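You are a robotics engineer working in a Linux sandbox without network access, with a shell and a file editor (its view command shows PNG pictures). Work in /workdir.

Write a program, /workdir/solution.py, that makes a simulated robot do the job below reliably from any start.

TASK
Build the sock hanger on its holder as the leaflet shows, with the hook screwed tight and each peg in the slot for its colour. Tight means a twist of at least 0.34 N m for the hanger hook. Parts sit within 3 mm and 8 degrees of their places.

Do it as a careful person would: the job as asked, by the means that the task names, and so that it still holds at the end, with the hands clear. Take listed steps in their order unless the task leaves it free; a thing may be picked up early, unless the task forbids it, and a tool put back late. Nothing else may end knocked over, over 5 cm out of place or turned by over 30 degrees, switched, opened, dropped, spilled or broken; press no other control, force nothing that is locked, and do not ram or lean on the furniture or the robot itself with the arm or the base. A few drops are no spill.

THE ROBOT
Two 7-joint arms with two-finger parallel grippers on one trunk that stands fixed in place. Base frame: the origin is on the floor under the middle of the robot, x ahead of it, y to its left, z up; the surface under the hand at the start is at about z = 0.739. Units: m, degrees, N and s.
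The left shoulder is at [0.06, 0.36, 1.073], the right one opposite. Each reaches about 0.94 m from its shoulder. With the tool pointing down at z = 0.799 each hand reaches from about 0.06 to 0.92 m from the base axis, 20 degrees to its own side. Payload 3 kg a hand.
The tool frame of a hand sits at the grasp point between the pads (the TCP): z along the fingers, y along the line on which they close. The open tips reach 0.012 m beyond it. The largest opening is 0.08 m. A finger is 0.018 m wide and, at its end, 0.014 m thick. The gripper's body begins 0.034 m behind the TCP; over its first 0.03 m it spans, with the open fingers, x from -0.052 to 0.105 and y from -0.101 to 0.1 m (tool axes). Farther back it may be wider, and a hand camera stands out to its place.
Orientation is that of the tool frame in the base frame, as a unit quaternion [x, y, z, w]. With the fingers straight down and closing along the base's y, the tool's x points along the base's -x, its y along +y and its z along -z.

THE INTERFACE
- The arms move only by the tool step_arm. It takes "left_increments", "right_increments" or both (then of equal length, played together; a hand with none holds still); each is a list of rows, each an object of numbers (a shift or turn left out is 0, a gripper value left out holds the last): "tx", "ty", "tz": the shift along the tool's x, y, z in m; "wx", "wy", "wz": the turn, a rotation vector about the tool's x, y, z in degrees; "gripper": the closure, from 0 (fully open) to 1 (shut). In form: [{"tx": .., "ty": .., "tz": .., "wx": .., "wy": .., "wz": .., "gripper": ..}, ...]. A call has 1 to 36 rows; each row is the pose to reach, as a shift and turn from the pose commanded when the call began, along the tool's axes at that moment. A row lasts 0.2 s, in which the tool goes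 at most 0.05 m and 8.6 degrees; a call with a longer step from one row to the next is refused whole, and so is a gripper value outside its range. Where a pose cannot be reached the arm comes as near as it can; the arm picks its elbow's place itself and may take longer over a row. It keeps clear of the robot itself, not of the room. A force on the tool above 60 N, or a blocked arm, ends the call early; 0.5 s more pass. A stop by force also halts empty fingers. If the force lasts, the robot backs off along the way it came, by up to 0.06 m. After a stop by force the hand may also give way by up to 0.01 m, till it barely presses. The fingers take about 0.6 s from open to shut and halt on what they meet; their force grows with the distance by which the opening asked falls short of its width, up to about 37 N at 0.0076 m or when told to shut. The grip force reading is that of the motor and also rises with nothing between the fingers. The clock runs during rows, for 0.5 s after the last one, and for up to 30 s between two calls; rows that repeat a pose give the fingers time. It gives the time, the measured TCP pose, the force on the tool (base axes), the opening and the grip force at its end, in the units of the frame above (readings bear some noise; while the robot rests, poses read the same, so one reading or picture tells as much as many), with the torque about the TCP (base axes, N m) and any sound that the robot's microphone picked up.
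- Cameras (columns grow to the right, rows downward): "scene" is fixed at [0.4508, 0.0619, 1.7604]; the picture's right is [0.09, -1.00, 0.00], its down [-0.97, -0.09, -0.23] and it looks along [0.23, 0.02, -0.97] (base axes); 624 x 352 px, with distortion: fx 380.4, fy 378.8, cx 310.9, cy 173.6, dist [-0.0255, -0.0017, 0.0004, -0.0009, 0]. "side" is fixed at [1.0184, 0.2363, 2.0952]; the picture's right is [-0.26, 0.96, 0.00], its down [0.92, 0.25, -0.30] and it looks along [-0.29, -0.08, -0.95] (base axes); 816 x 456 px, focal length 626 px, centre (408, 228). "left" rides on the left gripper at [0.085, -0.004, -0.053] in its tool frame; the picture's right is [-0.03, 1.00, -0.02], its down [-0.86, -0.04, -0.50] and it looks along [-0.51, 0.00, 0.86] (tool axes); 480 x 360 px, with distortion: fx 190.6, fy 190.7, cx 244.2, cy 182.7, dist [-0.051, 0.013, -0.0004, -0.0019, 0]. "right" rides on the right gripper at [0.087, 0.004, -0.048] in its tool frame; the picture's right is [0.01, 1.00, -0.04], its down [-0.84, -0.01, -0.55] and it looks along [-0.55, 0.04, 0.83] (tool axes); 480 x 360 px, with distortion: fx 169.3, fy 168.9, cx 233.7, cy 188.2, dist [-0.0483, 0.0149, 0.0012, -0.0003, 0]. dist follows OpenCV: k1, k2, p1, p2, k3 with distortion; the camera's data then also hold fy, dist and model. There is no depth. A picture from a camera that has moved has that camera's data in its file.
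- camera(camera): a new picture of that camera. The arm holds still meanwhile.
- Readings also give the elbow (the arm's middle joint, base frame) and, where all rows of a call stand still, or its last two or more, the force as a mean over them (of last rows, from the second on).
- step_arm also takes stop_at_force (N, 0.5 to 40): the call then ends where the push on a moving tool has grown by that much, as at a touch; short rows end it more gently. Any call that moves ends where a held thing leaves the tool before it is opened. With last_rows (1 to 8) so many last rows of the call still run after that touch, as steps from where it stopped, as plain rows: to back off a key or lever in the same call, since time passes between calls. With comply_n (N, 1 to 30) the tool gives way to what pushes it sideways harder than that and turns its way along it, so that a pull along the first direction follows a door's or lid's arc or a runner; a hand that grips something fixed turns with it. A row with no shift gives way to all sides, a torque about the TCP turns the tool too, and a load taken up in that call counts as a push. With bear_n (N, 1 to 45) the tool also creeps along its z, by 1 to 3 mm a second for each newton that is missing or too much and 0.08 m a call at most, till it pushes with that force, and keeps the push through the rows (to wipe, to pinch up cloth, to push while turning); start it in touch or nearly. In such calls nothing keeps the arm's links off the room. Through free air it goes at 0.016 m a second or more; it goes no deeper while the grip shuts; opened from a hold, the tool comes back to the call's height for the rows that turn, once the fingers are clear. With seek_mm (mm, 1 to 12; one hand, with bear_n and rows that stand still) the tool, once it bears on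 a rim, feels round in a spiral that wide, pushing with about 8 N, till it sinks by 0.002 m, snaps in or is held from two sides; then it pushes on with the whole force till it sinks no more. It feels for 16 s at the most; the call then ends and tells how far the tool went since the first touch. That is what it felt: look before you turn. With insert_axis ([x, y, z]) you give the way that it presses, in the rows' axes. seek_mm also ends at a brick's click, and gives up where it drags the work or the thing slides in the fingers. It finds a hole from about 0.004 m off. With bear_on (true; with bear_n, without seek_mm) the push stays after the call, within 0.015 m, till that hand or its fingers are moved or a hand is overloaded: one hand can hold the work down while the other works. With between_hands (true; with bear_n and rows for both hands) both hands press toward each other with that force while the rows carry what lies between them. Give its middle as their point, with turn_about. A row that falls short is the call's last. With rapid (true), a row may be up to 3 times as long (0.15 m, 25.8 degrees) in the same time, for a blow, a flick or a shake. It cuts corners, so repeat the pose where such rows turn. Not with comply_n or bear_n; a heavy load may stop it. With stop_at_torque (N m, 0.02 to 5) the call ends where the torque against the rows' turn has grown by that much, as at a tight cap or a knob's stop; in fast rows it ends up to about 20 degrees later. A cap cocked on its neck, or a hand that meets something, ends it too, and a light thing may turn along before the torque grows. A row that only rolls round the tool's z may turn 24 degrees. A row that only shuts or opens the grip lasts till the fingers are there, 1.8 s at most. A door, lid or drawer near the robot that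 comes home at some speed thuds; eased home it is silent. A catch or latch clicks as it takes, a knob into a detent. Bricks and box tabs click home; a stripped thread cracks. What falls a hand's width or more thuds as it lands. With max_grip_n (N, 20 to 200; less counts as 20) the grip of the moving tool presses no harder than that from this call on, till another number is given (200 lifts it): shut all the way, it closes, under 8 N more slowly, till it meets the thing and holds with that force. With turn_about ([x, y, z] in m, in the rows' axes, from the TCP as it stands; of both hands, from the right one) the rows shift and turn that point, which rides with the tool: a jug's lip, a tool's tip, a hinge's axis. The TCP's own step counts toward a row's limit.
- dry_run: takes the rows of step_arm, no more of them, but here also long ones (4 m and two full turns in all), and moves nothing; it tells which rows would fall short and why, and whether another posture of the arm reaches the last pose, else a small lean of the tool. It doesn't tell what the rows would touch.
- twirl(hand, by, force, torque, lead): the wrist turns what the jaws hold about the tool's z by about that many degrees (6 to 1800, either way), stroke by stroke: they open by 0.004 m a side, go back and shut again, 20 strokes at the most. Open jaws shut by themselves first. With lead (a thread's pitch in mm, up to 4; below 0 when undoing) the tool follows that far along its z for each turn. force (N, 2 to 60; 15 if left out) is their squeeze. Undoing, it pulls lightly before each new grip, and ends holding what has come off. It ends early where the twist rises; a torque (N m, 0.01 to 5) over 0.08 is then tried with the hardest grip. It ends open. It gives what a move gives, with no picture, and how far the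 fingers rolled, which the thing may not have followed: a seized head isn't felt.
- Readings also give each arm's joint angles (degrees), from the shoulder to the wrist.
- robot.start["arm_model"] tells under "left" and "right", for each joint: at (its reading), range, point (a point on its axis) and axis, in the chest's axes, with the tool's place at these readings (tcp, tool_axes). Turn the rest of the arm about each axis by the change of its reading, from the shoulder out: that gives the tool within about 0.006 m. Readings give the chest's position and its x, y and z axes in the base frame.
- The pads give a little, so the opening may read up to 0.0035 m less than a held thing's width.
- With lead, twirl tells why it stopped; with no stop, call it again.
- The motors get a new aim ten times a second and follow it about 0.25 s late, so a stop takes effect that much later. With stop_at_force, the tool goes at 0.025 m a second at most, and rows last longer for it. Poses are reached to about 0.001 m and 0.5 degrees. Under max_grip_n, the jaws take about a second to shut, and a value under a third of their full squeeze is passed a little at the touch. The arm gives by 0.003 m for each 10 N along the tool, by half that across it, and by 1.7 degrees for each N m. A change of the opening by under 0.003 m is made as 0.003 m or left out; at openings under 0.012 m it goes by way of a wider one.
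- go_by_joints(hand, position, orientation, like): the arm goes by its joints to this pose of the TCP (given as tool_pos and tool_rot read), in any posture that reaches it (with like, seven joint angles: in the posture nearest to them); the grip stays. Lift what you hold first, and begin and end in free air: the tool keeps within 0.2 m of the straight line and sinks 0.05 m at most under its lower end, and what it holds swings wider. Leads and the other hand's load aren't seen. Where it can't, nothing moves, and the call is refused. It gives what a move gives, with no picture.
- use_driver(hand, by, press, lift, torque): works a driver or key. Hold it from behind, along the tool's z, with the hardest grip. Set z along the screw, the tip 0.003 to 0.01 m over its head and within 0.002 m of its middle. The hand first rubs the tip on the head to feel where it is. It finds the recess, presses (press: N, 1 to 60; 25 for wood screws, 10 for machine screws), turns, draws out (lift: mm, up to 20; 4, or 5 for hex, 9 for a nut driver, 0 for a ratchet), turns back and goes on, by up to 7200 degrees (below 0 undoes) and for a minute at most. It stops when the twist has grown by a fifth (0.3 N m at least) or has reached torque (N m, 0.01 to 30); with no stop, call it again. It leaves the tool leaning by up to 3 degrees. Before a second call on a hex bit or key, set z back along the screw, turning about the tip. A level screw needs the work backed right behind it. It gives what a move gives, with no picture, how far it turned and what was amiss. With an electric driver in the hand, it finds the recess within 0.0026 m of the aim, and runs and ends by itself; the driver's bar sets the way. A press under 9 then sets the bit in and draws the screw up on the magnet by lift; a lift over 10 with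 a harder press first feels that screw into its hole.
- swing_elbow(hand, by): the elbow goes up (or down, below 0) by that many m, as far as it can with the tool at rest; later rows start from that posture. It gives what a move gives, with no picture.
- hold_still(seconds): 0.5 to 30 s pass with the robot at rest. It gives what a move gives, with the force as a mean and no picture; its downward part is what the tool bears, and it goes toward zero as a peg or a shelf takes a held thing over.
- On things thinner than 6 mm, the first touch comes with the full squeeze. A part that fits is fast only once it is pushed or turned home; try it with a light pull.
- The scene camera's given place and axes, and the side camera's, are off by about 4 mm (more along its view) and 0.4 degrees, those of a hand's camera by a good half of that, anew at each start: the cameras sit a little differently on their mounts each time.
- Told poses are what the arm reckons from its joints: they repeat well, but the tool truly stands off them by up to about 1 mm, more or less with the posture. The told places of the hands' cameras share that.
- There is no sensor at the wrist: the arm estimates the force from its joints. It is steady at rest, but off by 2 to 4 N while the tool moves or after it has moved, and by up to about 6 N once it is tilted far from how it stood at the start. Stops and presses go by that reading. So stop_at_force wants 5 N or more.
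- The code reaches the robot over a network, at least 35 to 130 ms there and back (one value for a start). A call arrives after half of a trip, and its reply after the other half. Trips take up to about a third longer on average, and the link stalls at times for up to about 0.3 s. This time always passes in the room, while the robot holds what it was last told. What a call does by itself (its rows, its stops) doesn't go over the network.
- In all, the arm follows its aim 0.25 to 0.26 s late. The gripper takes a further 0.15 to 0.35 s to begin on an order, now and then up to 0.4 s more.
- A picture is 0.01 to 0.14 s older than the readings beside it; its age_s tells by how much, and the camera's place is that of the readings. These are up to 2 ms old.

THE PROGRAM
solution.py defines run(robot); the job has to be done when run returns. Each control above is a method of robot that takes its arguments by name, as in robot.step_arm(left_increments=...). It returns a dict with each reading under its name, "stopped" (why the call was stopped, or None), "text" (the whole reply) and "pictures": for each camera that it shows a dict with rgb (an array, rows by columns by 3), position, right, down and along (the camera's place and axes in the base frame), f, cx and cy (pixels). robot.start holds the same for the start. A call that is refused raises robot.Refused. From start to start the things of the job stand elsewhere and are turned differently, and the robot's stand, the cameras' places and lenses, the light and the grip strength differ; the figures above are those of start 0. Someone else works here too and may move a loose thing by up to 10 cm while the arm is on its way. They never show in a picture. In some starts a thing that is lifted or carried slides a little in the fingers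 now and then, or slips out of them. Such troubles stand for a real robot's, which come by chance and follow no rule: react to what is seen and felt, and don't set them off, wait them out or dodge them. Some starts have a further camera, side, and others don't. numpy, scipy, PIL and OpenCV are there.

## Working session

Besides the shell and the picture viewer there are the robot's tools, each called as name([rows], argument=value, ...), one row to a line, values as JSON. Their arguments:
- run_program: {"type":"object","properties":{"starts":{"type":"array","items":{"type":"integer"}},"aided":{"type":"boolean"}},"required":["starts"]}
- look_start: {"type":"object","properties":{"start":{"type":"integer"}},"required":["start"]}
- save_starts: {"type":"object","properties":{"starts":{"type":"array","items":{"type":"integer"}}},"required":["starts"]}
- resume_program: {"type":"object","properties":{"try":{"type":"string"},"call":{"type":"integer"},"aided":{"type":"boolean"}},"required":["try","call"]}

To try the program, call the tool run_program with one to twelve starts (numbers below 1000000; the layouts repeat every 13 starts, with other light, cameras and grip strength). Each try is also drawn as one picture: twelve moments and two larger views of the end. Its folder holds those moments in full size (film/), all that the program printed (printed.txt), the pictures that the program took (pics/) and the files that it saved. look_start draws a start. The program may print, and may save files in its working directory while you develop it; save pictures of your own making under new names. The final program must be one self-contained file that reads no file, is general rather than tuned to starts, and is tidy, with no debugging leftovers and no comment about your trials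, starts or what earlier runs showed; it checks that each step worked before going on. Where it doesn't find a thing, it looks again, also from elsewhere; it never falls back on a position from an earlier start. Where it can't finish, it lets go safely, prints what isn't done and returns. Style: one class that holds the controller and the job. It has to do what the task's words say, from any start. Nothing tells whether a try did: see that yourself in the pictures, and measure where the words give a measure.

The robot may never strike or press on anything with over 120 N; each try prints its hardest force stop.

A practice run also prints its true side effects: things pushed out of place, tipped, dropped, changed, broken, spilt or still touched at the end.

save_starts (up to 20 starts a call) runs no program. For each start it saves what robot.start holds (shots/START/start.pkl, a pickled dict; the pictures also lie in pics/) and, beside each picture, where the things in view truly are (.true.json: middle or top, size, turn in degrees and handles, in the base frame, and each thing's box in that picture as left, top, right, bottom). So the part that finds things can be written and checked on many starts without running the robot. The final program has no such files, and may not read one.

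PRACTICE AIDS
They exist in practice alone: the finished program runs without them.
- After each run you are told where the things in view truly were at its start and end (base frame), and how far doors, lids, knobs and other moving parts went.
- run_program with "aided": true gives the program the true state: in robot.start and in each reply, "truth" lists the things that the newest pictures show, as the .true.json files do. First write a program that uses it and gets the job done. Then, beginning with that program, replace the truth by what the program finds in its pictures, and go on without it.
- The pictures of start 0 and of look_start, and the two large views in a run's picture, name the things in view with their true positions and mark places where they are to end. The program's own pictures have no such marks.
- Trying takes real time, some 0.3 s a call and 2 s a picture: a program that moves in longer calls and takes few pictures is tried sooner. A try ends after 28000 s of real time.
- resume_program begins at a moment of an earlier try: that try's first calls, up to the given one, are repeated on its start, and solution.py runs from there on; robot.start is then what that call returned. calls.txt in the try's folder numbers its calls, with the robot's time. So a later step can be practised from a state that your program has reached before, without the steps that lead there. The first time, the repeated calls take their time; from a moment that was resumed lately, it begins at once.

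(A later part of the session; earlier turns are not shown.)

run_program(starts=[108,109,113,118,119,120,121,122], aided=true)

```text
start 108: the program ran to its end; ended at 1891 s after 1051 calls; force stops 0; side effects: none; picture: runs/043_start108/film.png
truly, at the start (base frame, m): hanger hub middle [0.623, 0.379, 0.761], turned 153.0 degrees; hanger arm middle [0.55, 0.267, 0.746], turned 84.0 degrees; hanger arm middle [0.728, 0.228, 0.746], turned -125.0 degrees; hanger arm middle [0.766, 0.1, 0.746], turned -83.0 degrees; hanger arm middle [0.819, 0.314, 0.746], turned -85.0 degrees; hanger peg middle [0.662, -0.227, 0.782], turned 78.0 degrees; hanger peg middle [0.688, -0.323, 0.782], turned -105.0 degrees; hanger peg middle [0.811, -0.234, 0.782], turned 75.0 degrees; hanger peg middle [0.707, -0.237, 0.782], turned -99.0 degrees; hanger peg middle [0.822, -0.192, 0.782], turned 75.0 degrees; hanger peg middle [0.653, -0.27, 0.782], turned 78.0 degrees; hanger peg middle [0.834, -0.149, 0.782], turned 75.0 degrees; hanger peg middle [0.866, -0.204, 0.782], turned 75.0 degrees; hanger peg middle [0.697, -0.28, 0.782], turned 78.0 degrees; hanger peg middle [0.878, -0.161, 0.782], turned 75.0 degrees; hanger peg middle [0.643, -0.313, 0.782], turned 78.0 degrees
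truly, at the end (base frame, m): hanger hub middle [0.731, 0.03, 0.813], turned 50.0 degrees; hanger arm middle [0.785, 0.093, 0.814], turned 49.0 degrees; hanger arm middle [0.678, -0.032, 0.814], turned -130.0 degrees; hanger arm middle [0.793, -0.023, 0.814], turned -41.0 degrees; hanger arm middle [0.669, 0.084, 0.814], turned 139.0 degrees; hanger peg middle [0.77, 0.075, 0.795], turned 49.0 degrees; hanger peg middle [0.776, -0.008, 0.795], turned -44.0 degrees; hanger peg middle [0.686, 0.069, 0.795], turned -41.0 degrees; hanger peg middle [0.692, -0.015, 0.795], turned 52.0 degrees; hanger peg middle [0.662, 0.09, 0.795], turned -44.0 degrees; hanger peg middle [0.671, -0.039, 0.795], turned 50.0 degrees; hanger peg middle [0.8, -0.029, 0.795], turned 139.0 degrees; hanger peg middle [0.791, 0.1, 0.795], turned 49.0 degrees; hanger peg middle [0.65, -0.064, 0.795], turned 50.0 degrees; hanger peg middle [0.637, 0.112, 0.795], turned -44.0 degrees; hanger peg middle [0.812, 0.124, 0.795], turned 49.0 degrees

start 109: the program ran to its end; ended at 1910 s after 963 calls; force stops 1, the hardest at 67 N; side effects: none; picture: runs/043_start109/film.png
truly, at the start (base frame, m): hanger hub middle [0.625, 0.166, 0.772], turned -43.0 degrees; hanger arm middle [0.65, 0.345, 0.758], turned 62.0 degrees; hanger arm middle [0.822, 0.326, 0.758], turned -178.0 degrees; hanger arm middle [0.742, 0.128, 0.758], turned -79.0 degrees; hanger arm middle [0.788, 0.279, 0.758], turned 0.0 degrees; hanger peg middle [0.656, -0.166, 0.793], turned -95.0 degrees; hanger peg middle [0.693, -0.255, 0.793], turned 85.0 degrees; hanger peg middle [0.824, -0.264, 0.793], turned 99.0 degrees; hanger peg middle [0.701, -0.17, 0.793], turned 87.0 degrees; hanger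 peg middle [0.787, -0.313, 0.793], turned 99.0 degrees; hanger peg middle [0.652, -0.208, 0.793], turned 85.0 degrees; hanger peg middle [0.781, -0.271, 0.793], turned 99.0 degrees; hanger peg middle [0.831, -0.306, 0.793], turned -80.0 degrees; hanger peg middle [0.697, -0.213, 0.793], turned 85.0 degrees; hanger peg middle [0.774, -0.229, 0.793], turned 99.0 degrees; hanger peg middle [0.648, -0.251, 0.793], turned 85.0 degrees
truly, at the end (base frame, m): hanger hub middle [0.771, 0.294, 0.772], turned -100.0 degrees; hanger arm middle [0.781, 0.372, 0.774], turned 83.0 degrees; hanger arm middle [0.692, 0.303, 0.774], turned 174.0 degrees; hanger arm middle [0.848, 0.277, 0.774], turned -12.0 degrees; hanger arm middle [0.759, 0.215, 0.774], turned -98.0 degrees; hanger peg middle [0.752, -0.47, 0.754], turned 159.0 degrees; hanger peg middle [0.716, 0.303, 0.792], turned 172.0 degrees; hanger peg middle [0.83, 0.281, 0.789], turned -14.0 degrees; hanger peg middle [0.778, 0.35, 0.793], turned 91.0 degrees; hanger peg middle [0.787, -0.317, 0.793], turned 99.0 degrees; hanger peg middle [0.653, -0.211, 0.793], turned 84.0 degrees; hanger peg middle [0.781, -0.275, 0.793], turned 99.0 degrees; hanger peg middle [0.831, -0.31, 0.793], turned -80.0 degrees; hanger peg middle [0.697, -0.215, 0.793], turned 84.0 degrees; hanger peg middle [0.774, -0.233, 0.793], turned 99.0 degrees; hanger peg middle [0.649, -0.253, 0.793], turned 84.0 degrees
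The hanger isn't finished: no teal hub can be brought to its seat. Parts not in place: hub

start 113: the program ran to its end; ended at 1440 s after 788 calls; force stops 0; side effects: none; picture: runs/043_start113/film.png
truly, at the start (base frame, m): hanger hub middle [0.9, 0.151, 0.756], turned 5.0 degrees; hanger arm middle [0.772, 0.18, 0.742], turned -43.0 degrees; hanger arm middle [0.605, -0.141, 0.742], turned 42.0 degrees; hanger arm middle [0.859, -0.046, 0.742], turned -89.0 degrees; hanger arm middle [0.752, -0.178, 0.742], turned 65.0 degrees; hanger peg middle [0.563, -0.265, 0.777], turned 94.0 degrees; hanger peg middle [0.613, -0.348, 0.777], turned -85.0 degrees; hanger peg middle [0.803, -0.385, 0.777], turned 80.0 degrees; hanger peg middle [0.608, -0.262, 0.777], turned 93.0 degrees; hanger peg middle [0.81, -0.343, 0.777], turned -102.0 degrees; hanger peg middle [0.566, -0.308, 0.777], turned 94.0 degrees; hanger peg middle [0.862, -0.309, 0.777], turned 80.0 degrees; hanger peg middle [0.854, -0.351, 0.777], turned 80.0 degrees; hanger peg middle [0.61, -0.305, 0.777], turned 94.0 degrees; hanger peg middle [0.847, -0.393, 0.777], turned 80.0 degrees; hanger peg middle [0.569, -0.351, 0.777], turned 94.0 degrees
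truly, at the end (base frame, m): hanger hub middle [0.702, -0.101, 0.817], turned 31.0 degrees; hanger arm middle [0.635, -0.144, 0.819], turned -146.0 degrees; hanger arm middle [0.746, -0.168, 0.824], turned -57.0 degrees; hanger arm middle [0.659, -0.034, 0.813], turned 124.0 degrees; hanger arm middle [0.771, -0.059, 0.818], turned 32.0 degrees; hanger peg middle [0.734, -0.15, 0.804], turned -55.0 degrees; hanger peg middle [0.654, -0.133, 0.8], turned -149.0 degrees; hanger peg middle [0.752, -0.072, 0.8], turned 32.0 degrees; hanger peg middle [0.672, -0.054, 0.796], turned 123.0 degrees; hanger peg middle [0.73, -0.497, 0.738], turned 89.0 degrees; hanger peg middle [0.751, -0.177, 0.806], turned 124.0 degrees; hanger peg middle [0.779, -0.055, 0.799], turned 32.0 degrees; hanger peg middle [0.654, -0.028, 0.794], turned 126.0 degrees; hanger peg middle [0.61, -0.309, 0.777], turned 94.0 degrees; hanger peg middle [0.85, -0.397, 0.777], turned 79.0 degrees; hanger peg middle [0.569, -0.354, 0.777], turned 94.0 degrees
The hanger isn't finished: the hanger has come off its holder. Parts not in place: blue pe

start 118: the program ran to its end; ended at 2105 s after 1115 calls; force stops 0; side effects: none; picture: runs/043_start118/film.png
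truly, at the start (base frame, m): hanger hub middle [0.57, 0.006, 0.759], turned -115.0 degrees; hanger arm middle [0.604, 0.226, 0.744], turned 10.0 degrees; hanger arm middle [0.73, 0.341, 0.744], turned -104.0 degrees; hanger arm middle [0.593, 0.365, 0.744], turned 54.0 degrees; hanger arm middle [0.758, 0.108, 0.744], turned -86.0 degrees; hanger peg middle [0.629, -0.137, 0.781], turned 108.0 degrees; hanger peg middle [0.702, -0.208, 0.781], turned 108.0 degrees; hanger peg middle [0.784, -0.134, 0.781], turned 104.0 degrees; hanger peg middle [0.657, -0.223, 0.781], turned 108.0 degrees; hanger peg middle [0.806, -0.221, 0.781], turned 104.0 degrees; hanger peg middle [0.643, -0.18, 0.781], turned 108.0 degrees; hanger peg middle [0.84, -0.166, 0.781], turned 104.0 degrees; hanger peg middle [0.795, -0.178, 0.781], turned 104.0 degrees; hanger peg middle [0.688, -0.165, 0.781], turned 108.0 degrees; hanger peg middle [0.83, -0.123, 0.781], turned 104.0 degrees; hanger peg middle [0.674, -0.123, 0.781], turned 108.0 degrees
truly, at the end (base frame, m): hanger hub middle [0.712, 0.037, 0.823], turned -140.0 degrees; hanger arm middle [0.656, 0.099, 0.819], turned 133.0 degrees; hanger arm middle [0.766, -0.027, 0.831], turned -50.0 degrees; hanger arm middle [0.775, 0.092, 0.823], turned 42.0 degrees; hanger arm middle [0.65, -0.019, 0.827], turned -138.0 degrees; hanger peg middle [0.758, 0.075, 0.804], turned -138.0 degrees; hanger peg middle [0.673, 0.08, 0.801], turned -48.0 degrees; hanger peg middle [0.752, -0.01, 0.81], turned 130.0 degrees; hanger peg middle [0.668, -0.005, 0.807], turned -138.0 degrees; hanger peg middle [0.643, -0.027, 0.808], turned 42.0 degrees; hanger peg middle [0.783, 0.097, 0.803], turned -138.0 degrees; hanger peg middle [0.773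, -0.036, 0.812], turned 130.0 degrees; hanger peg middle [0.65, 0.105, 0.799], turned -48.0 degrees; hanger peg middle [0.618, -0.05, 0.808], turned 42.0 degrees; hanger peg middle [0.795, -0.061, 0.815], turned 130.0 degrees; hanger peg middle [0.628, 0.129, 0.796], turned 133.0 degrees
The hanger isn't finished: the hanger has come off its holder. Parts not in place: red peg

start 119: the program ran to its end; ended at 2068 s after 1180 calls; force stops 0; side effects: none; picture: runs/043_start119/film.png
truly, at the start (base frame, m): hanger hub middle [0.924, 0.542, 0.763], turned 104.0 degrees; hanger arm middle [0.65, 0.357, 0.748], turned 82.0 degrees; hanger arm middle [0.772, 0.506, 0.748], turned -87.0 degrees; hanger arm middle [0.576, 0.253, 0.748], turned -40.0 degrees; hanger arm middle [0.702, 0.337, 0.748], turned 81.0 degrees; hanger peg middle [0.588, -0.095, 0.784], turned 95.0 degrees; hanger peg middle [0.637, -0.135, 0.784], turned 95.0 degrees; hanger peg middle [0.751, -0.102, 0.784], turned 57.0 degrees; hanger peg middle [0.634, -0.091, 0.784], turned 95.0 degrees; hanger peg middle [0.813, -0.09, 0.784], turned 57.0 degrees; hanger peg middle [0.592, -0.139, 0.784], turned 93.0 degrees; hanger peg middle [0.789, -0.126, 0.784], turned -123.0 degrees; hanger peg middle [0.765, -0.163, 0.784], turned 57.0 degrees; hanger peg middle [0.641, -0.178, 0.784], turned 95.0 degrees; hanger peg middle [0.727, -0.138, 0.784], turned 57.0 degrees; hanger peg middle [0.596, -0.182, 0.784], turned 95.0 degrees
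truly, at the end (base frame, m): hanger hub middle [0.724, 0.164, 0.814], turned -131.0 degrees; hanger arm middle [0.663, 0.216, 0.815], turned 139.0 degrees; hanger arm middle [0.671, 0.102, 0.815], turned -130.0 degrees; hanger arm middle [0.786, 0.111, 0.815], turned -40.0 degrees; hanger arm middle [0.776, 0.225, 0.815], turned 50.0 degrees; hanger peg middle [0.762, 0.208, 0.796], turned -130.0 degrees; hanger peg middle [0.768, 0.126, 0.796], turned 143.0 degrees; hanger peg middle [0.686, 0.119, 0.796], turned 50.0 degrees; hanger peg middle [0.68, 0.202, 0.796], turned -40.0 degrees; hanger peg middle [0.783, 0.233, 0.796], turned 50.0 degrees; hanger peg middle [0.793, 0.105, 0.797], turned -42.0 degrees; hanger peg middle [0.665, 0.094, 0.797], turned -131.0 degrees; hanger peg middle [0.655, 0.223, 0.796], turned 140.0 degrees; hanger peg middle [0.818, 0.084, 0.796], turned 139.0 degrees; hanger peg middle [0.645, 0.07, 0.796], turned -129.0 degrees; hanger peg middle [0.804, 0.257, 0.796], turned 50.0 degrees

start 120: the program ran to its end; ended at 2224 s after 1168 calls; force stops 0; side effects: none; picture: runs/043_start120/film.png
truly, at the start (base frame, m): hanger hub middle [0.835, 0.515, 0.758], turned -158.0 degrees; hanger arm middle [0.884, 0.251, 0.742], turned -165.0 degrees; hanger arm middle [0.635, 0.142, 0.742], turned 175.0 degrees; hanger arm middle [0.669, 0.292, 0.742], turned 12.0 degrees; hanger arm middle [0.784, 0.345, 0.742], turned -76.0 degrees; hanger peg middle [0.603, -0.166, 0.78], turned 74.0 degrees; hanger peg middle [0.624, -0.265, 0.78], turned 74.0 degrees; hanger peg middle [0.804, -0.192, 0.78], turned 59.0 degrees; hanger peg middle [0.636, -0.222, 0.78], turned 74.0 degrees; hanger peg middle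 [0.781, -0.23, 0.78], turned -119.0 degrees; hanger peg middle [0.591, -0.209, 0.78], turned 74.0 degrees; hanger peg middle [0.828, -0.153, 0.78], turned 59.0 degrees; hanger peg middle [0.821, -0.255, 0.78], turned 59.0 degrees; hanger peg middle [0.648, -0.178, 0.78], turned 74.0 degrees; hanger peg middle [0.868, -0.178, 0.78], turned 59.0 degrees; hanger peg middle [0.578, -0.252, 0.78], turned 74.0 degrees
truly, at the end (base frame, m): hanger hub middle [0.719, 0.074, 0.811], turned 134.0 degrees; hanger arm middle [0.661, 0.135, 0.812], turned 134.0 degrees; hanger arm middle [0.781, 0.132, 0.812], turned 43.0 degrees; hanger arm middle [0.778, 0.013, 0.812], turned -46.0 degrees; hanger arm middle [0.658, 0.016, 0.812], turned -137.0 degrees; hanger peg middle [0.764, 0.116, 0.793], turned 43.0 degrees; hanger peg middle [0.762, 0.03, 0.792], turned 134.0 degrees; hanger peg middle [0.676, 0.032, 0.792], turned -137.0 degrees; hanger peg middle [0.677, 0.118, 0.792], turned 134.0 degrees; hanger peg middle [0.785, 0.006, 0.793], turned -45.0 degrees; hanger peg middle [0.788, 0.139, 0.793], turned 43.0 degrees; hanger peg middle [0.654, 0.142, 0.792], turned 135.0 degrees; hanger peg middle [0.652, 0.01, 0.793], turned 44.0 degrees; hanger peg middle [0.813, 0.162, 0.793], turned 43.0 degrees; hanger peg middle [0.627, -0.014, 0.793], turned 44.0 degrees; hanger peg middle [0.808, -0.018, 0.793], turned -46.0 degrees

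start 121: the program ran to its end; ended at 909 s after 563 calls; force stops 0; side effects: none; picture: runs/043_start121/film.png
truly, at the start (base frame, m): hanger hub middle [0.623, 0.379, 0.761], turned 153.0 degrees; hanger arm middle [0.55, 0.267, 0.746], turned 84.0 degrees; hanger arm middle [0.728, 0.228, 0.746], turned -125.0 degrees; hanger arm middle [0.766, 0.1, 0.746], turned -83.0 degrees; hanger arm middle [0.819, 0.314, 0.746], turned -85.0 degrees; hanger peg middle [0.662, -0.227, 0.782], turned 78.0 degrees; hanger peg middle [0.688, -0.323, 0.782], turned -105.0 degrees; hanger peg middle [0.811, -0.234, 0.782], turned 75.0 degrees; hanger peg middle [0.707, -0.237, 0.782], turned -99.0 degrees; hanger peg middle [0.822, -0.192, 0.782], turned 75.0 degrees; hanger peg middle [0.653, -0.27, 0.782], turned 78.0 degrees; hanger peg middle [0.834, -0.149, 0.782], turned 75.0 degrees; hanger peg middle [0.866, -0.204, 0.782], turned 75.0 degrees; hanger peg middle [0.697, -0.28, 0.782], turned 78.0 degrees; hanger peg middle [0.878, -0.162, 0.782], turned 75.0 degrees; hanger peg middle [0.643, -0.313, 0.782], turned 78.0 degrees
truly, at the end (base frame, m): hanger hub middle [0.731, 0.031, 0.813], turned 140.0 degrees; hanger arm middle [0.666, 0.082, 0.814], turned 143.0 degrees; hanger arm middle [0.68, -0.034, 0.814], turned -127.0 degrees; hanger arm middle [0.796, -0.019, 0.814], turned -37.0 degrees; hanger arm middle [0.782, 0.096, 0.814], turned 52.0 degrees; hanger peg middle [0.768, 0.077, 0.795], turned 51.0 degrees; hanger peg middle [0.737, -0.318, 0.744], turned 27.0 degrees; hanger peg middle [0.778, -0.005, 0.795], turned -37.0 degrees; hanger peg middle [0.684, 0.068, 0.795], turned 142.0 degrees; hanger peg middle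 [0.822, -0.192, 0.782], turned 75.0 degrees; hanger peg middle [0.652, -0.27, 0.782], turned 78.0 degrees; hanger peg middle [0.834, -0.149, 0.782], turned 75.0 degrees; hanger peg middle [0.866, -0.204, 0.782], turned 75.0 degrees; hanger peg middle [0.697, -0.28, 0.782], turned 78.0 degrees; hanger peg middle [0.878, -0.162, 0.782], turned 75.0 degrees; hanger peg middle [0.643, -0.313, 0.782], turned 78.0 degrees
The hanger isn't finished: no yellow peg can be brought to its seat. Parts not in place: y

start 122: the program ran to its end; ended at 1294 s after 675 calls; force stops 0; side effects: none; picture: runs/043_start122/film.png
truly, at the start (base frame, m): hanger hub middle [0.625, 0.166, 0.772], turned -43.0 degrees; hanger arm middle [0.65, 0.345, 0.758], turned 62.0 degrees; hanger arm middle [0.822, 0.326, 0.758], turned -178.0 degrees; hanger arm middle [0.742, 0.129, 0.758], turned -79.0 degrees; hanger arm middle [0.788, 0.279, 0.758], turned 0.0 degrees; hanger peg middle [0.657, -0.166, 0.793], turned -95.0 degrees; hanger peg middle [0.693, -0.255, 0.793], turned 85.0 degrees; hanger peg middle [0.824, -0.263, 0.793], turned 99.0 degrees; hanger peg middle [0.701, -0.17, 0.793], turned 88.0 degrees; hanger peg middle [0.787, -0.312, 0.793], turned 99.0 degrees; hanger peg middle [0.653, -0.208, 0.793], turned 85.0 degrees; hanger peg middle [0.781, -0.27, 0.793], turned 99.0 degrees; hanger peg middle [0.831, -0.305, 0.793], turned -80.0 degrees; hanger peg middle [0.697, -0.212, 0.793], turned 85.0 degrees; hanger peg middle [0.774, -0.228, 0.793], turned 99.0 degrees; hanger peg middle [0.649, -0.25, 0.793], turned 85.0 degrees
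truly, at the end (base frame, m): hanger hub middle [0.784, 0.019, 0.814], turned -147.0 degrees; hanger arm middle [0.845, 0.06, 0.784], turned 34.0 degrees; hanger arm middle [0.743, 0.087, 0.809], turned 122.0 degrees; hanger arm middle [0.831, -0.044, 0.819], turned -53.0 degrees; hanger arm middle [0.726, -0.024, 0.846], turned -143.0 degrees; hanger peg middle [0.738, -0.07, 0.754], turned 81.0 degrees; hanger peg middle [0.736, -0.018, 0.825], turned 37.0 degrees; hanger peg middle [0.749, 0.063, 0.793], turned 123.0 degrees; hanger peg middle [0.813, -0.03, 0.801], turned -52.0 degrees; hanger peg middle [0.785, -0.315, 0.793], turned 99.0 degrees; hanger peg middle [0.653, -0.21, 0.793], turned 85.0 degrees; hanger peg middle [0.779, -0.273, 0.793], turned 99.0 degrees; hanger peg middle [0.829, -0.308, 0.793], turned -80.0 degrees; hanger peg middle [0.697, -0.215, 0.793], turned 85.0 degrees; hanger peg middle [0.772, -0.231, 0.793], turned 99.0 degrees; hanger peg middle [0.649, -0.253, 0.793], turned 85.0 degrees
The hanger isn't finished: the hanger has come off its holder. Parts not in place: yellow
```

```bash
cd /workdir; dev/st runs/043_* | cut -c1-700; for s in 113 118 122; do n=$(grep -n "^ *put_back" runs/043_start$s/log.txt | tail -1 | cut -d: -f1); echo == $s; m=$(grep -n "^ *fetch" runs/043_start$s/log.txt | tail -1 | cut -d: -f1);  dev/ln 043_start$s $((m+4)) $((m+14)) 130; echo ...; dev/ln 043_start$s $n $((n+42)) 130; done
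```

```text
start108 arL12> huL0 rub  arL2 arL1 arL0 arL0 hoL13t94> hoL0 peL8 DROP !del:820 S@41 peR5 peR3 peR3 fetc S@57 put_ rub  hoL6 peL26t87> peL6 peR10 push peR4 DROP !del:1528 S@78 peR7 push peR1 peL62t86> S@92 peL18t86> peR0 peL12 peR8 DROP !del:2077 S@110 peR14 !tra:2162 !del:2163 put_ peR6 peR1 peR0 swin swin swin swin
start109 huL1 SLIP !tra:116 !del:117 S@14 huL3t38 arL8 arL4 arL2 arL1 hoL23t94> hoL1 !con:527 !con:544 S@41 hoL1 peR6 peR5 SLIP !del:1028 S@60 peR5 peL2 DROP !del:1177 S@70 peR2 slid rub  slid rub  fetc S@82 put_ rub  hoL15> !tra:1521 !del:1522 put_ !tra:1530 !del:1531 !tra:1537 !del:1538 !tra:1544 !del:1545 hoL1 !con:1580 !con:1597 S@92 S@100 LOST S@115 S@120 S@125 S@144 S@149 S@159 S@172 slid rub  slid rub 
start113 arR34> S@14 arR43> S@20 huL7 rub  arR4 arL1 arL1 arR0 hoL15t95> SLIP !tra:605 !del:606 S@44 hoR1 peR3 peR3 peR2 DROP !del:1135 S@64 peR4 peR2 peR5 peR4 peR1 peR0 DROP !del:1550 S@88 slid rub  slid rub  fetc S@97 put_ rub  slid rub  slid rub 
start118 huL0 arL7 arL1 arL3 hoL50t94> S@27 arL0 hoL16t107> hoL0 !con:542 !con:559 S@41 hoL0 peR4 peR4 peL3 DROP !del:1121 S@62 peR2 slid rub  slid rub  fetc S@74 put_ rub  hoL6 peR21t87> peL4 peL4 DROP !del:1671 S@91 peR4 peR1 peR1 peL62t85> S@112 peL18t86> peL2 peR4 DROP !del:2200 S@126 peR4 peR0 peR0 slid rub  slid rub  fetc put_ rub  slid rub  slid rub  slid rub  slid rub 
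start119 huL41> S@14 huL0 arL6 arL1 arL0 arL0 hoL15t94> hoL0 !con:552 !con:569 S@43 hoL0 peR4 peL3 DROP !del:1056 S@61 peL3 peL2 peL2 peR9> peR7 peL2 peL0 DROP !del:1553 S@87 peR0 slid rub  fetc S@98 put_ rub  hoL6 peR15t86> peL0 peL6 peL4 peL0 peR0 DROP !del:2303 S@126 peL52t86> SLIP !tra:2391 !del:2392 S@133 peL52t86> S@140 peL17t87> peR0 slid rub  swin swin swin
start120 huL2 arL1 arL1 arL6 arL8 arL6 arL0 hoL26t94> hoL12t94> !con:501 !con:516 S@38 hoL15t93> hoL0 !con:628 !con:645 S@48 hoL0 peR5 peR3 peR2 peL2 DROP !del:1237 S@72 slid rub  slid rub  fetc put_ rub  hoL6 peR21t86> peL2 peR5 peR4 peL1 peR0 DROP !del:1897 S@104 peR55t86> S@111 peR27t86> peR16t86> peR1 peR4 peR4 DROP !del:2333 S@130 peL3 peR3 peR55t88> peR56t88> S@145 peR18t87> peR2 slid rub  slid rub  swin swin swin swin
start121 arL12> huL0 arL2 arL1 arL0 arL0 hoL14t94> hoL0 peL8 peR6 peR4 DROP !del:940 S@48 LOST peR3 S@73 LOST
start122 huR1 arL8 arL4 arL2 arL1 hoL23t94> hoL1 !con:451 !con:468 S@35 hoL1 peL6 DROP !del:889 S@50 peR4 peR3 peR2 slid rub  peR77t86> !pic:1232 peR77t85> !con:1261 !con:1279 S@79 slid rub  fetc SLIP !pic:1399 !con:1410 !pic:1439 !tra:1447 !pic:1448 !tra:1455 !pic:1456 put_ slid rub  slid rub 
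== 113
 #719 l 20r g26 [701.6 -99.1 938.3] F [0.7, -0.3, 0.3] Tz 0.09 w26.5/0 t1276 
 #720 l 1r g26 [701.6 -99. 938.2] F [0.7, 0.6, 0.3] Tz 0.05 w26.5/0 t1277 
 #721 l 1r [701.3 -98.4 929.9] F [-0.5, -0.7, 0.7] Tz 0.06 w26.5/0 t1278 
 #722 l 8r {'saf': 9} [701.3 -98.3 890. ] F [0.3, -1.3, 0.7] Tz 0.14 w26.5/0 t1280 
 #723 l 1r g0 [701.7 -98. 890.1] F [1.4, 0.1, 0.7] Tz 0.54 w7.3/38 t1281 
 =seize True 
 #724 l 8r [701.4 -98.2 979.5] F [0.8, -0.6, -0.7] Tz 0.08 w6.7/38 t1283 
...
 put_back move[5.3 left hook/teal(701.6 -98.4 820.0|y112.0 t0.0) grip(0.0 0.0 70.4|y-0.0 t180.0) end(701.6 -98.4 820.0|y112.0 t0.0
 travel left (701.6 -98.3 980.3|y112.2 t180.0)
 #754 r 14r [ 549.2 -660.6 1059.8] F [-1.3, 0.4, 0.4] Tz 0.01 w79.9/0 t1348 
 #755 l 20r [700.9 -98.1 979.9] F [0.5, -0.2, -0.7] Tz 0.18 w6.5/38 t1353 
 work_in left (701.6 -98.3 890.3|y112.2 t180.0)
 #756 l 18r {'saf': 7} [701.4 -98.5 901.2] F [0.6, -0.8, 1.2] Tz 0.0 w6.5/38 t1357 STOP r18 force
 bear_down left (701.6 -98.3 890.3|y112.2 t180.0) 0
 =bear_down False 
 =press False 
 rub left seek_mm=4
 #757 l 3r {'bear_n': 10, 'insert_axis': [0.004975338366020459, -0.0033549024687640973, 0.999981995156697], 'seek_mm': 4} [700.5 -
 #758 l 1r [700.5 -98. 899.6] F [-1.0, -1.1, 4.9] Tz 0.24 w6.5/37 t1375 
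 #759 l 1r {'saf': 7} [701. -98.1 899.8] F [0.0, -0.7, 1.0] Tz 0.2 w6.5/38 t1376 STOP r1 force
 bear_down left (700.5 -98.0 890.3|y112.2 t180.0) 15
 #760 l 2r {'saf': 25} [699.8 -97.3 899.6] F [0.5, -1.1, 5.9] Tz 0.18 w6.5/38 t1378 
 #761 l 2r {'saf': 25} [699.7 -97.2 899.6] F [-0.7, -0.1, 12.3] Tz 0.18 w6.5/38 t1379 
 #762 l 1r [698.8 -96.3 899.5] F [1.6, -1.1, 2.4] Tz 0.21 w6.5/38 t1379 
 =bear_down False 
 =press False 
 =work_in False 
 #763 l 1r g26 [698.7 -96.2 899.5] F [0.9, -0.7, 0.8] Tz 0.19 w25.7/0 t1381 
 #764 l 4r [698.9 -96.4 942.6] F [-0.5, -0.6, 0.9] Tz 0.12 w25.7/0 t1383 
 inspect
 look_at [ 0.7022 -0.099 0.8116] 0.22 0 -10
 travel left (645.7 -99.0 930.1|y180.0 t180.0) 0.08
 #765 l 11r g80 [645.4 -98.8 929.8] F [0.1, -1.3, 1.7] Tz 0.18 w79.9/0 t1386 
 PIC 103 left
 refit holder 0.74 n186 /3 d [-0.2 0.3 -0. ] [-0. -0. -0.] (702.0 -98.8 731.6|y39.3 t0.0) 
 refit hub 0.31 n16 /3 d [0. 0. 0.] [-0. -0. -0.] (702.5 -99.6 781.3|y36.6 t0.0) TRUE d[-0.5 -1.4 9.9] y31.0 t4
 refit arm 0.47 n114 /8 d [0. 0. 0.] [ 0. 0. -0.] (762.4 -47.7 798.0|y40.7 t0.0) TRUE d[ 8.6 -11.3 9. ] y32.0 t4
 refit arm 0.46 n150 /8 d [0. 0. 0.] [0. 0. 0.] (649.0 -39.8 798.0|y132.1 t0.0) TRUE d[10. 5.8 4. ] y124.0 t4
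 refit arm 0.42 n110 /8 d [0. 0. 0.] [ 0. 0. -0.] (642.2 -152.1 798.0|y-137.8 t0.0) TRUE d[-7.2 8.1 10. ] y-146.0 t4
 refit arm 0.44 n124 /8 d [0. 0. 0.] [-0. 0. -0.] (754.5 -158.6 798.0|y-48.0 t0.0) TRUE d[-8.5 -9.4 15. ] y-57.0 t4
 look_at [ 0.702 -0.0988 0.8116] 0.22 50 -10
 travel right (701.8 -99.0 954.3|y-130.0 t170.0) 0.08
 #767 l 20r [ 550.2 660.1 1061.3] F [1.0, -1.0, -0.1] Tz 0.09 w79.9/0 t1393 
 #768 r 15r g80 [ 701.6 -100. 954.4] F [-0.1, 0.3, 0.4] Tz 0.05 w79.9/0 t1397 
== 118
 #1044 l 17r g26 [712.9 38.8 949.2] F [-3.2, 0.6, -0.5] Tz 0.18 w26.6/0 t1962 
 #1045 l 1r g26 [712.1 37.3 948.9] F [-3.4, 1.6, 0.6] Tz 0.19 w26.6/0 t1963 
 #1046 l 1r [712.1 37.4 938.4] F [-3.4, 0.0, -2.2] Tz 0.12 w26.6/0 t1964 
 #1047 l 8r {'saf': 9} [711.9 37.8 899.2] F [-2.5, 1.1, -1.2] Tz 0.05 w26.6/0 t1966 
 #1048 l 1r g0 [711.9 38. 899.2] F [-5.4, 0.6, -0.3] Tz 0.45 w8.4/35 t1967 
 =seize True 
 #1049 l 8r [711.8 37.3 989.1] F [-2.8, 1.2, -3.5] Tz 0.15 w6.8/35 t1969 
...
 put_back move[0.7 left hook/teal(712.0 37.6 825.4|y-152.2 t0.0) grip(0.0 0.0 74.1|y-0.0 t180.0) end(712.0 37.6 825.4|y-152.2 t0.0
 travel left (712.0 37.7 989.4|y-152.0 t179.9)
 #1065 r 12r [ 549.8 -661.6 1059.6] F [-1.5, 2.4, -1.5] Tz -0.15 w30.4/0 t2002 
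 #1066 l 17r [713.9 37.3 987.8] F [-1.1, 1.6, -3.3] Tz 0.03 w6.8/35 t2006 
 work_in left (712.0 37.7 899.4|y-152.0 t179.9)
 #1067 l 18r {'saf': 7} [712.8 38.4 910.7] F [-2.4, 2.9, -3.3] Tz 0.1 w6.8/36 t2011 STOP r18 force
 bear_down left (712.0 37.7 899.4|y-152.0 t179.9) 0
 =bear_down False 
 =press False 
 rub left seek_mm=4
 #1068 l 3r {'bear_n': 10, 'insert_axis': [0.001941038455573732, 0.0004842590786070548, 0.9999979989294274], 'seek_mm': 4} [712.5 
 #1069 l 1r {'saf': 7} [712.3 37.2 910. ] F [-1.5, 2.3, -4.1] Tz 0.18 w6.8/35 t2029 STOP r1 force
 bear_down left (712.5 37.6 899.4|y-152.0 t179.9) 15
 #1070 l 2r {'saf': 25} [712.7 37.8 910. ] F [-3.7, 1.8, 6.2] Tz 0.25 w6.8/34 t2030 
 #1071 l 2r {'saf': 25} [712. 38.2 909.6] F [-2.8, 2.4, 10.5] Tz 0.21 w6.8/35 t2031 
 #1072 l 1r {'saf': 25} [711.9 38.2 909.6] F [-3.4, 2.7, 14.1] Tz 0.2 w6.8/35 t2032 
 #1073 l 1r [711.2 38.7 910. ] F [-2.9, 0.6, 1.3] Tz 0.15 w6.8/35 t2032 
 =bear_down False 
 =press False 
 =work_in False 
 #1074 l 1r g26 [711.2 38.6 910.1] F [-1.9, 0.4, 0.2] Tz 0.1 w25.8/0 t2034 
 #1075 l 4r [710.9 38.9 953.3] F [-2.7, 1.8, -0.3] Tz 0.06 w25.8/0 t2036 
 inspect
 look_at [0.7122 0.0379 0.8125] 0.22 0 -10
 travel left (687.2 37.9 953.0|y180.0 t180.0) 0.08
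 #1076 l 4r g80 [687.5 38.2 952.1] F [-3.6, 0.4, 0.3] Tz 0.15 w80.2/0 t2037 
 PIC 145 left
 refit holder 0.77 n150 /3 d [ 0.1 0.2 -0. ] [-0. 0. -0.] (712.3 38.2 732.5|y49.3 t0.0) 
 refit hub 0.35 n19 /3 d [0. 0. 0.] [ 0. -0. -0.] (712.5 38.1 784.8|y47.5 t0.0) TRUE d[-0.5 -1.1 11.1] y-140.0 t4
 refit arm 0.37 n94 /8 d [0. 0. 0.] [0. 0. 0.] (766.7 100.5 802.3|y49.3 t0.0) TRUE d[ 8.3 -8.5 9.1] y42.0 t4
 refit arm 0.53 n187 /8 d [0. 0. 0.] [0. 0. 0.] (648.8 92.7 802.3|y140.0 t0.0) TRUE d[7.2 6.3 5.1] y133.0 t4
 refit arm 0.44 n157 /8 d [0. 0. 0.] [0. 0. 0.] (656.9 -25.7 802.3|y-130.2 t0.0) TRUE d[-6.9 6.7 13.1] y-138.0 t4
 refit arm 0.43 n141 /8 d [0. 0. 0.] [ 0. 0. -0.] (774.2 -18.8 802.3|y-42.6 t0.0) TRUE d[-8.2 -8.2 17.1] y-50.0 t4
 look_at [0.7123 0.0382 0.8125] 0.22 50 -10
 travel left (712.2 38.0 955.2|y-130.0 t170.0) 0.08
 #1078 l 7r g80 [711.6 38. 955.2] F [-2.4, 2.2, -0.6] Tz 0.13 w80.2/0 t2042 
== 122
 #611 l 18r g26 [741.9 3.4 951.3] F [0.5, 0.7, 0.3] Tz 0.07 w26.2/0 t1134 
 #612 l 1r g26 [741.2 1.7 951.6] F [0.3, 0.8, -0.1] Tz 0.0 w26.2/0 t1135 
 #613 l 1r [741.3 1.9 942.3] F [-1.3, 1.5, -0.5] Tz 0.04 w26.2/0 t1136 
 #614 l 8r {'saf': 9} [741.1 1.4 902.9] F [1.4, 0.4, 0.2] Tz 0.16 w26.2/0 t1138 
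 #615 l 1r g0 [741.2 1.6 902.9] F [1.8, 0.8, 0.3] Tz 0.17 w6.5/42 t1140 
 =seize True 
 #616 l 8r [741.1 1.7 968.2] F [1.9, 1.5, -0.2] Tz 0.04 w0.0/30 t1142 STOP stopped in row 6 (left hand): the held thing left the t
...
 put_back move[2.1 left hook/teal(741.1 1.7 833.9|y-29.4 t0.0) grip(0.0 0.0 70.0|y180.0 t180.0) end(741.1 1.7 833.9|y-29.4 t0.0) f
 travel left (741.2 1.7 993.6|y150.6 t180.0)
 #645 r 16r [ 530.8 -647.3 1050.6] F [0.4, 0.3, 0.1] Tz -0.1 w80.0/0 t1226 
 #646 l 18r [740.9 0.8 993.7] F [0.4, -0.3, 0.0] Tz -0.01 w0.0/30 t1230 
 work_in left (741.2 1.7 903.6|y150.6 t180.0)
 #647 l 18r {'saf': 7} [740.4 1.3 907.7] F [0.6, 1.2, -0.4] Tz 0.08 w0.0/30 t1235 
 #648 l 6r {'saf': 7} [740.8 1.3 897.5] F [0.3, 1.6, 0.8] Tz -0.05 w0.0/30 t1237 
 bear_down left (741.2 1.7 903.6|y150.6 t180.0) 0
 =bear_down False 
 =press True 
 =work_in True 
 #649 l 1r g26 [740.8 1.4 897.5] F [0.0, 1.1, -0.2] Tz 0.01 w26.0/0 t1238 
 #650 l 4r [740.8 1.4 943.4] F [0.1, 1.1, -1.7] Tz -0.12 w26.0/0 t1239 
 inspect
 look_at [0.7411 0.0016 0.826 ] 0.22 0 -10
 travel left (716.1 1.6 966.5|y180.0 t180.0) 0.08
 #651 l 6r g80 [715.5 0.9 966.5] F [0.2, 0.8, 0.8] Tz -0.05 w79.6/0 t1241 
 PIC 91 left
 refit holder 0.88 n212 /3 d [ 0. -0. -0.] [-0. 0. -0.1] (741.1 1.6 746.0|y43.2 t0.0) 
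 refit hub 0.44 n24 /3 d [0. 0. 0.] [0. 0. 0.] (741.4 1.5 795.4|y42.2 t0.0) TRUE d[42.6 17.5 -7.1] y-147.0 t23
 refit arm 0.46 n79 /8 d [0. 0. 0.] [-0. 0. -0.] (797.8 55.7 812.0|y44.0 t0.0) TRUE d[ 47.2 4.3 -39. ] y34.0 t23
 refit arm 0.32 n85 /8 d [0. 0. 0.] [ 0. -0. -0.] (686.5 59.5 812.0|y133.6 t0.0) TRUE d[ 56.5 27.5 -14. ] y122.0 t23
 refit arm 0.40 n102 /8 d [0. 0. 0.] [0. 0. 0.] (683.7 -53.6 812.0|y-135.2 t0.0) TRUE d[42.3 29.6 23. ] y-143.0 t23
 refit arm 0.42 n109 /8 d [0. 0. 0.] [-0. -0. -0.] (794.8 -55.5 812.0|y-45.7 t0.0) TRUE d[36.2 11.5 -4. ] y-53.0 t23
 look_at [0.7411 0.0016 0.826 ] 0.22 50 -10
 travel left (704.9 -41.6 944.5|y-130.0 t180.0) 0.08
 #653 l 9r g80 [704.6 -41.7 944.3] F [0.4, 0.8, -0.6] Tz 0.02 w79.6/0 t1246 
 PIC 92 left
 refit holder 0.86 n160 /3 d [-0.2 0.3 0. ] [ 0. -0. -0.] (740.9 1.9 746.0|y43.2 t0.0) 
 refit hub 0.54 n19 /3 d [0. 0. 0.] [0. 0. 0.] (741.4 1.5 795.4|y42.2 t0.0) TRUE d[42.6 17.5 -7.1] y-147.0 t23
 refit arm 0.51 n78 /8 d [0. 0. 0.] [-0. 0. -0.] (797.8 55.7 812.0|y44.0 t0.0) TRUE d[ 47.2 4.3 -39. ] y34.0 t23
 refit arm 0.28 n77 /8 d [0. 0. 0.] [ 0. -0. -0.] (686.5 59.5 812.0|y133.6 t0.0) TRUE d[ 56.5 27.5 -14. ] y122.0 t23
 refit arm 0.29 n60 /8 d [0. 0. 0.] [0. 0. 0.] (683.7 -53.6 812.0|y-135.2 t0.0) TRUE d[42.3 29.6 23. ] y-143.0 t23
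 refit arm 0.37 n103 /8 d [0. 0. 0.] [-0. -0. -0.] (794.8 -55.5 812.0|y-45.7 t0.0) TRUE d[36.2 11.5 -4. ] y-53.0 t23
 look_at [0.7409 0.0019 0.826 ] 0.22 -50 -10
 travel left (724.8 21.1 966.5|y130.0 t180.0) 0.08
```

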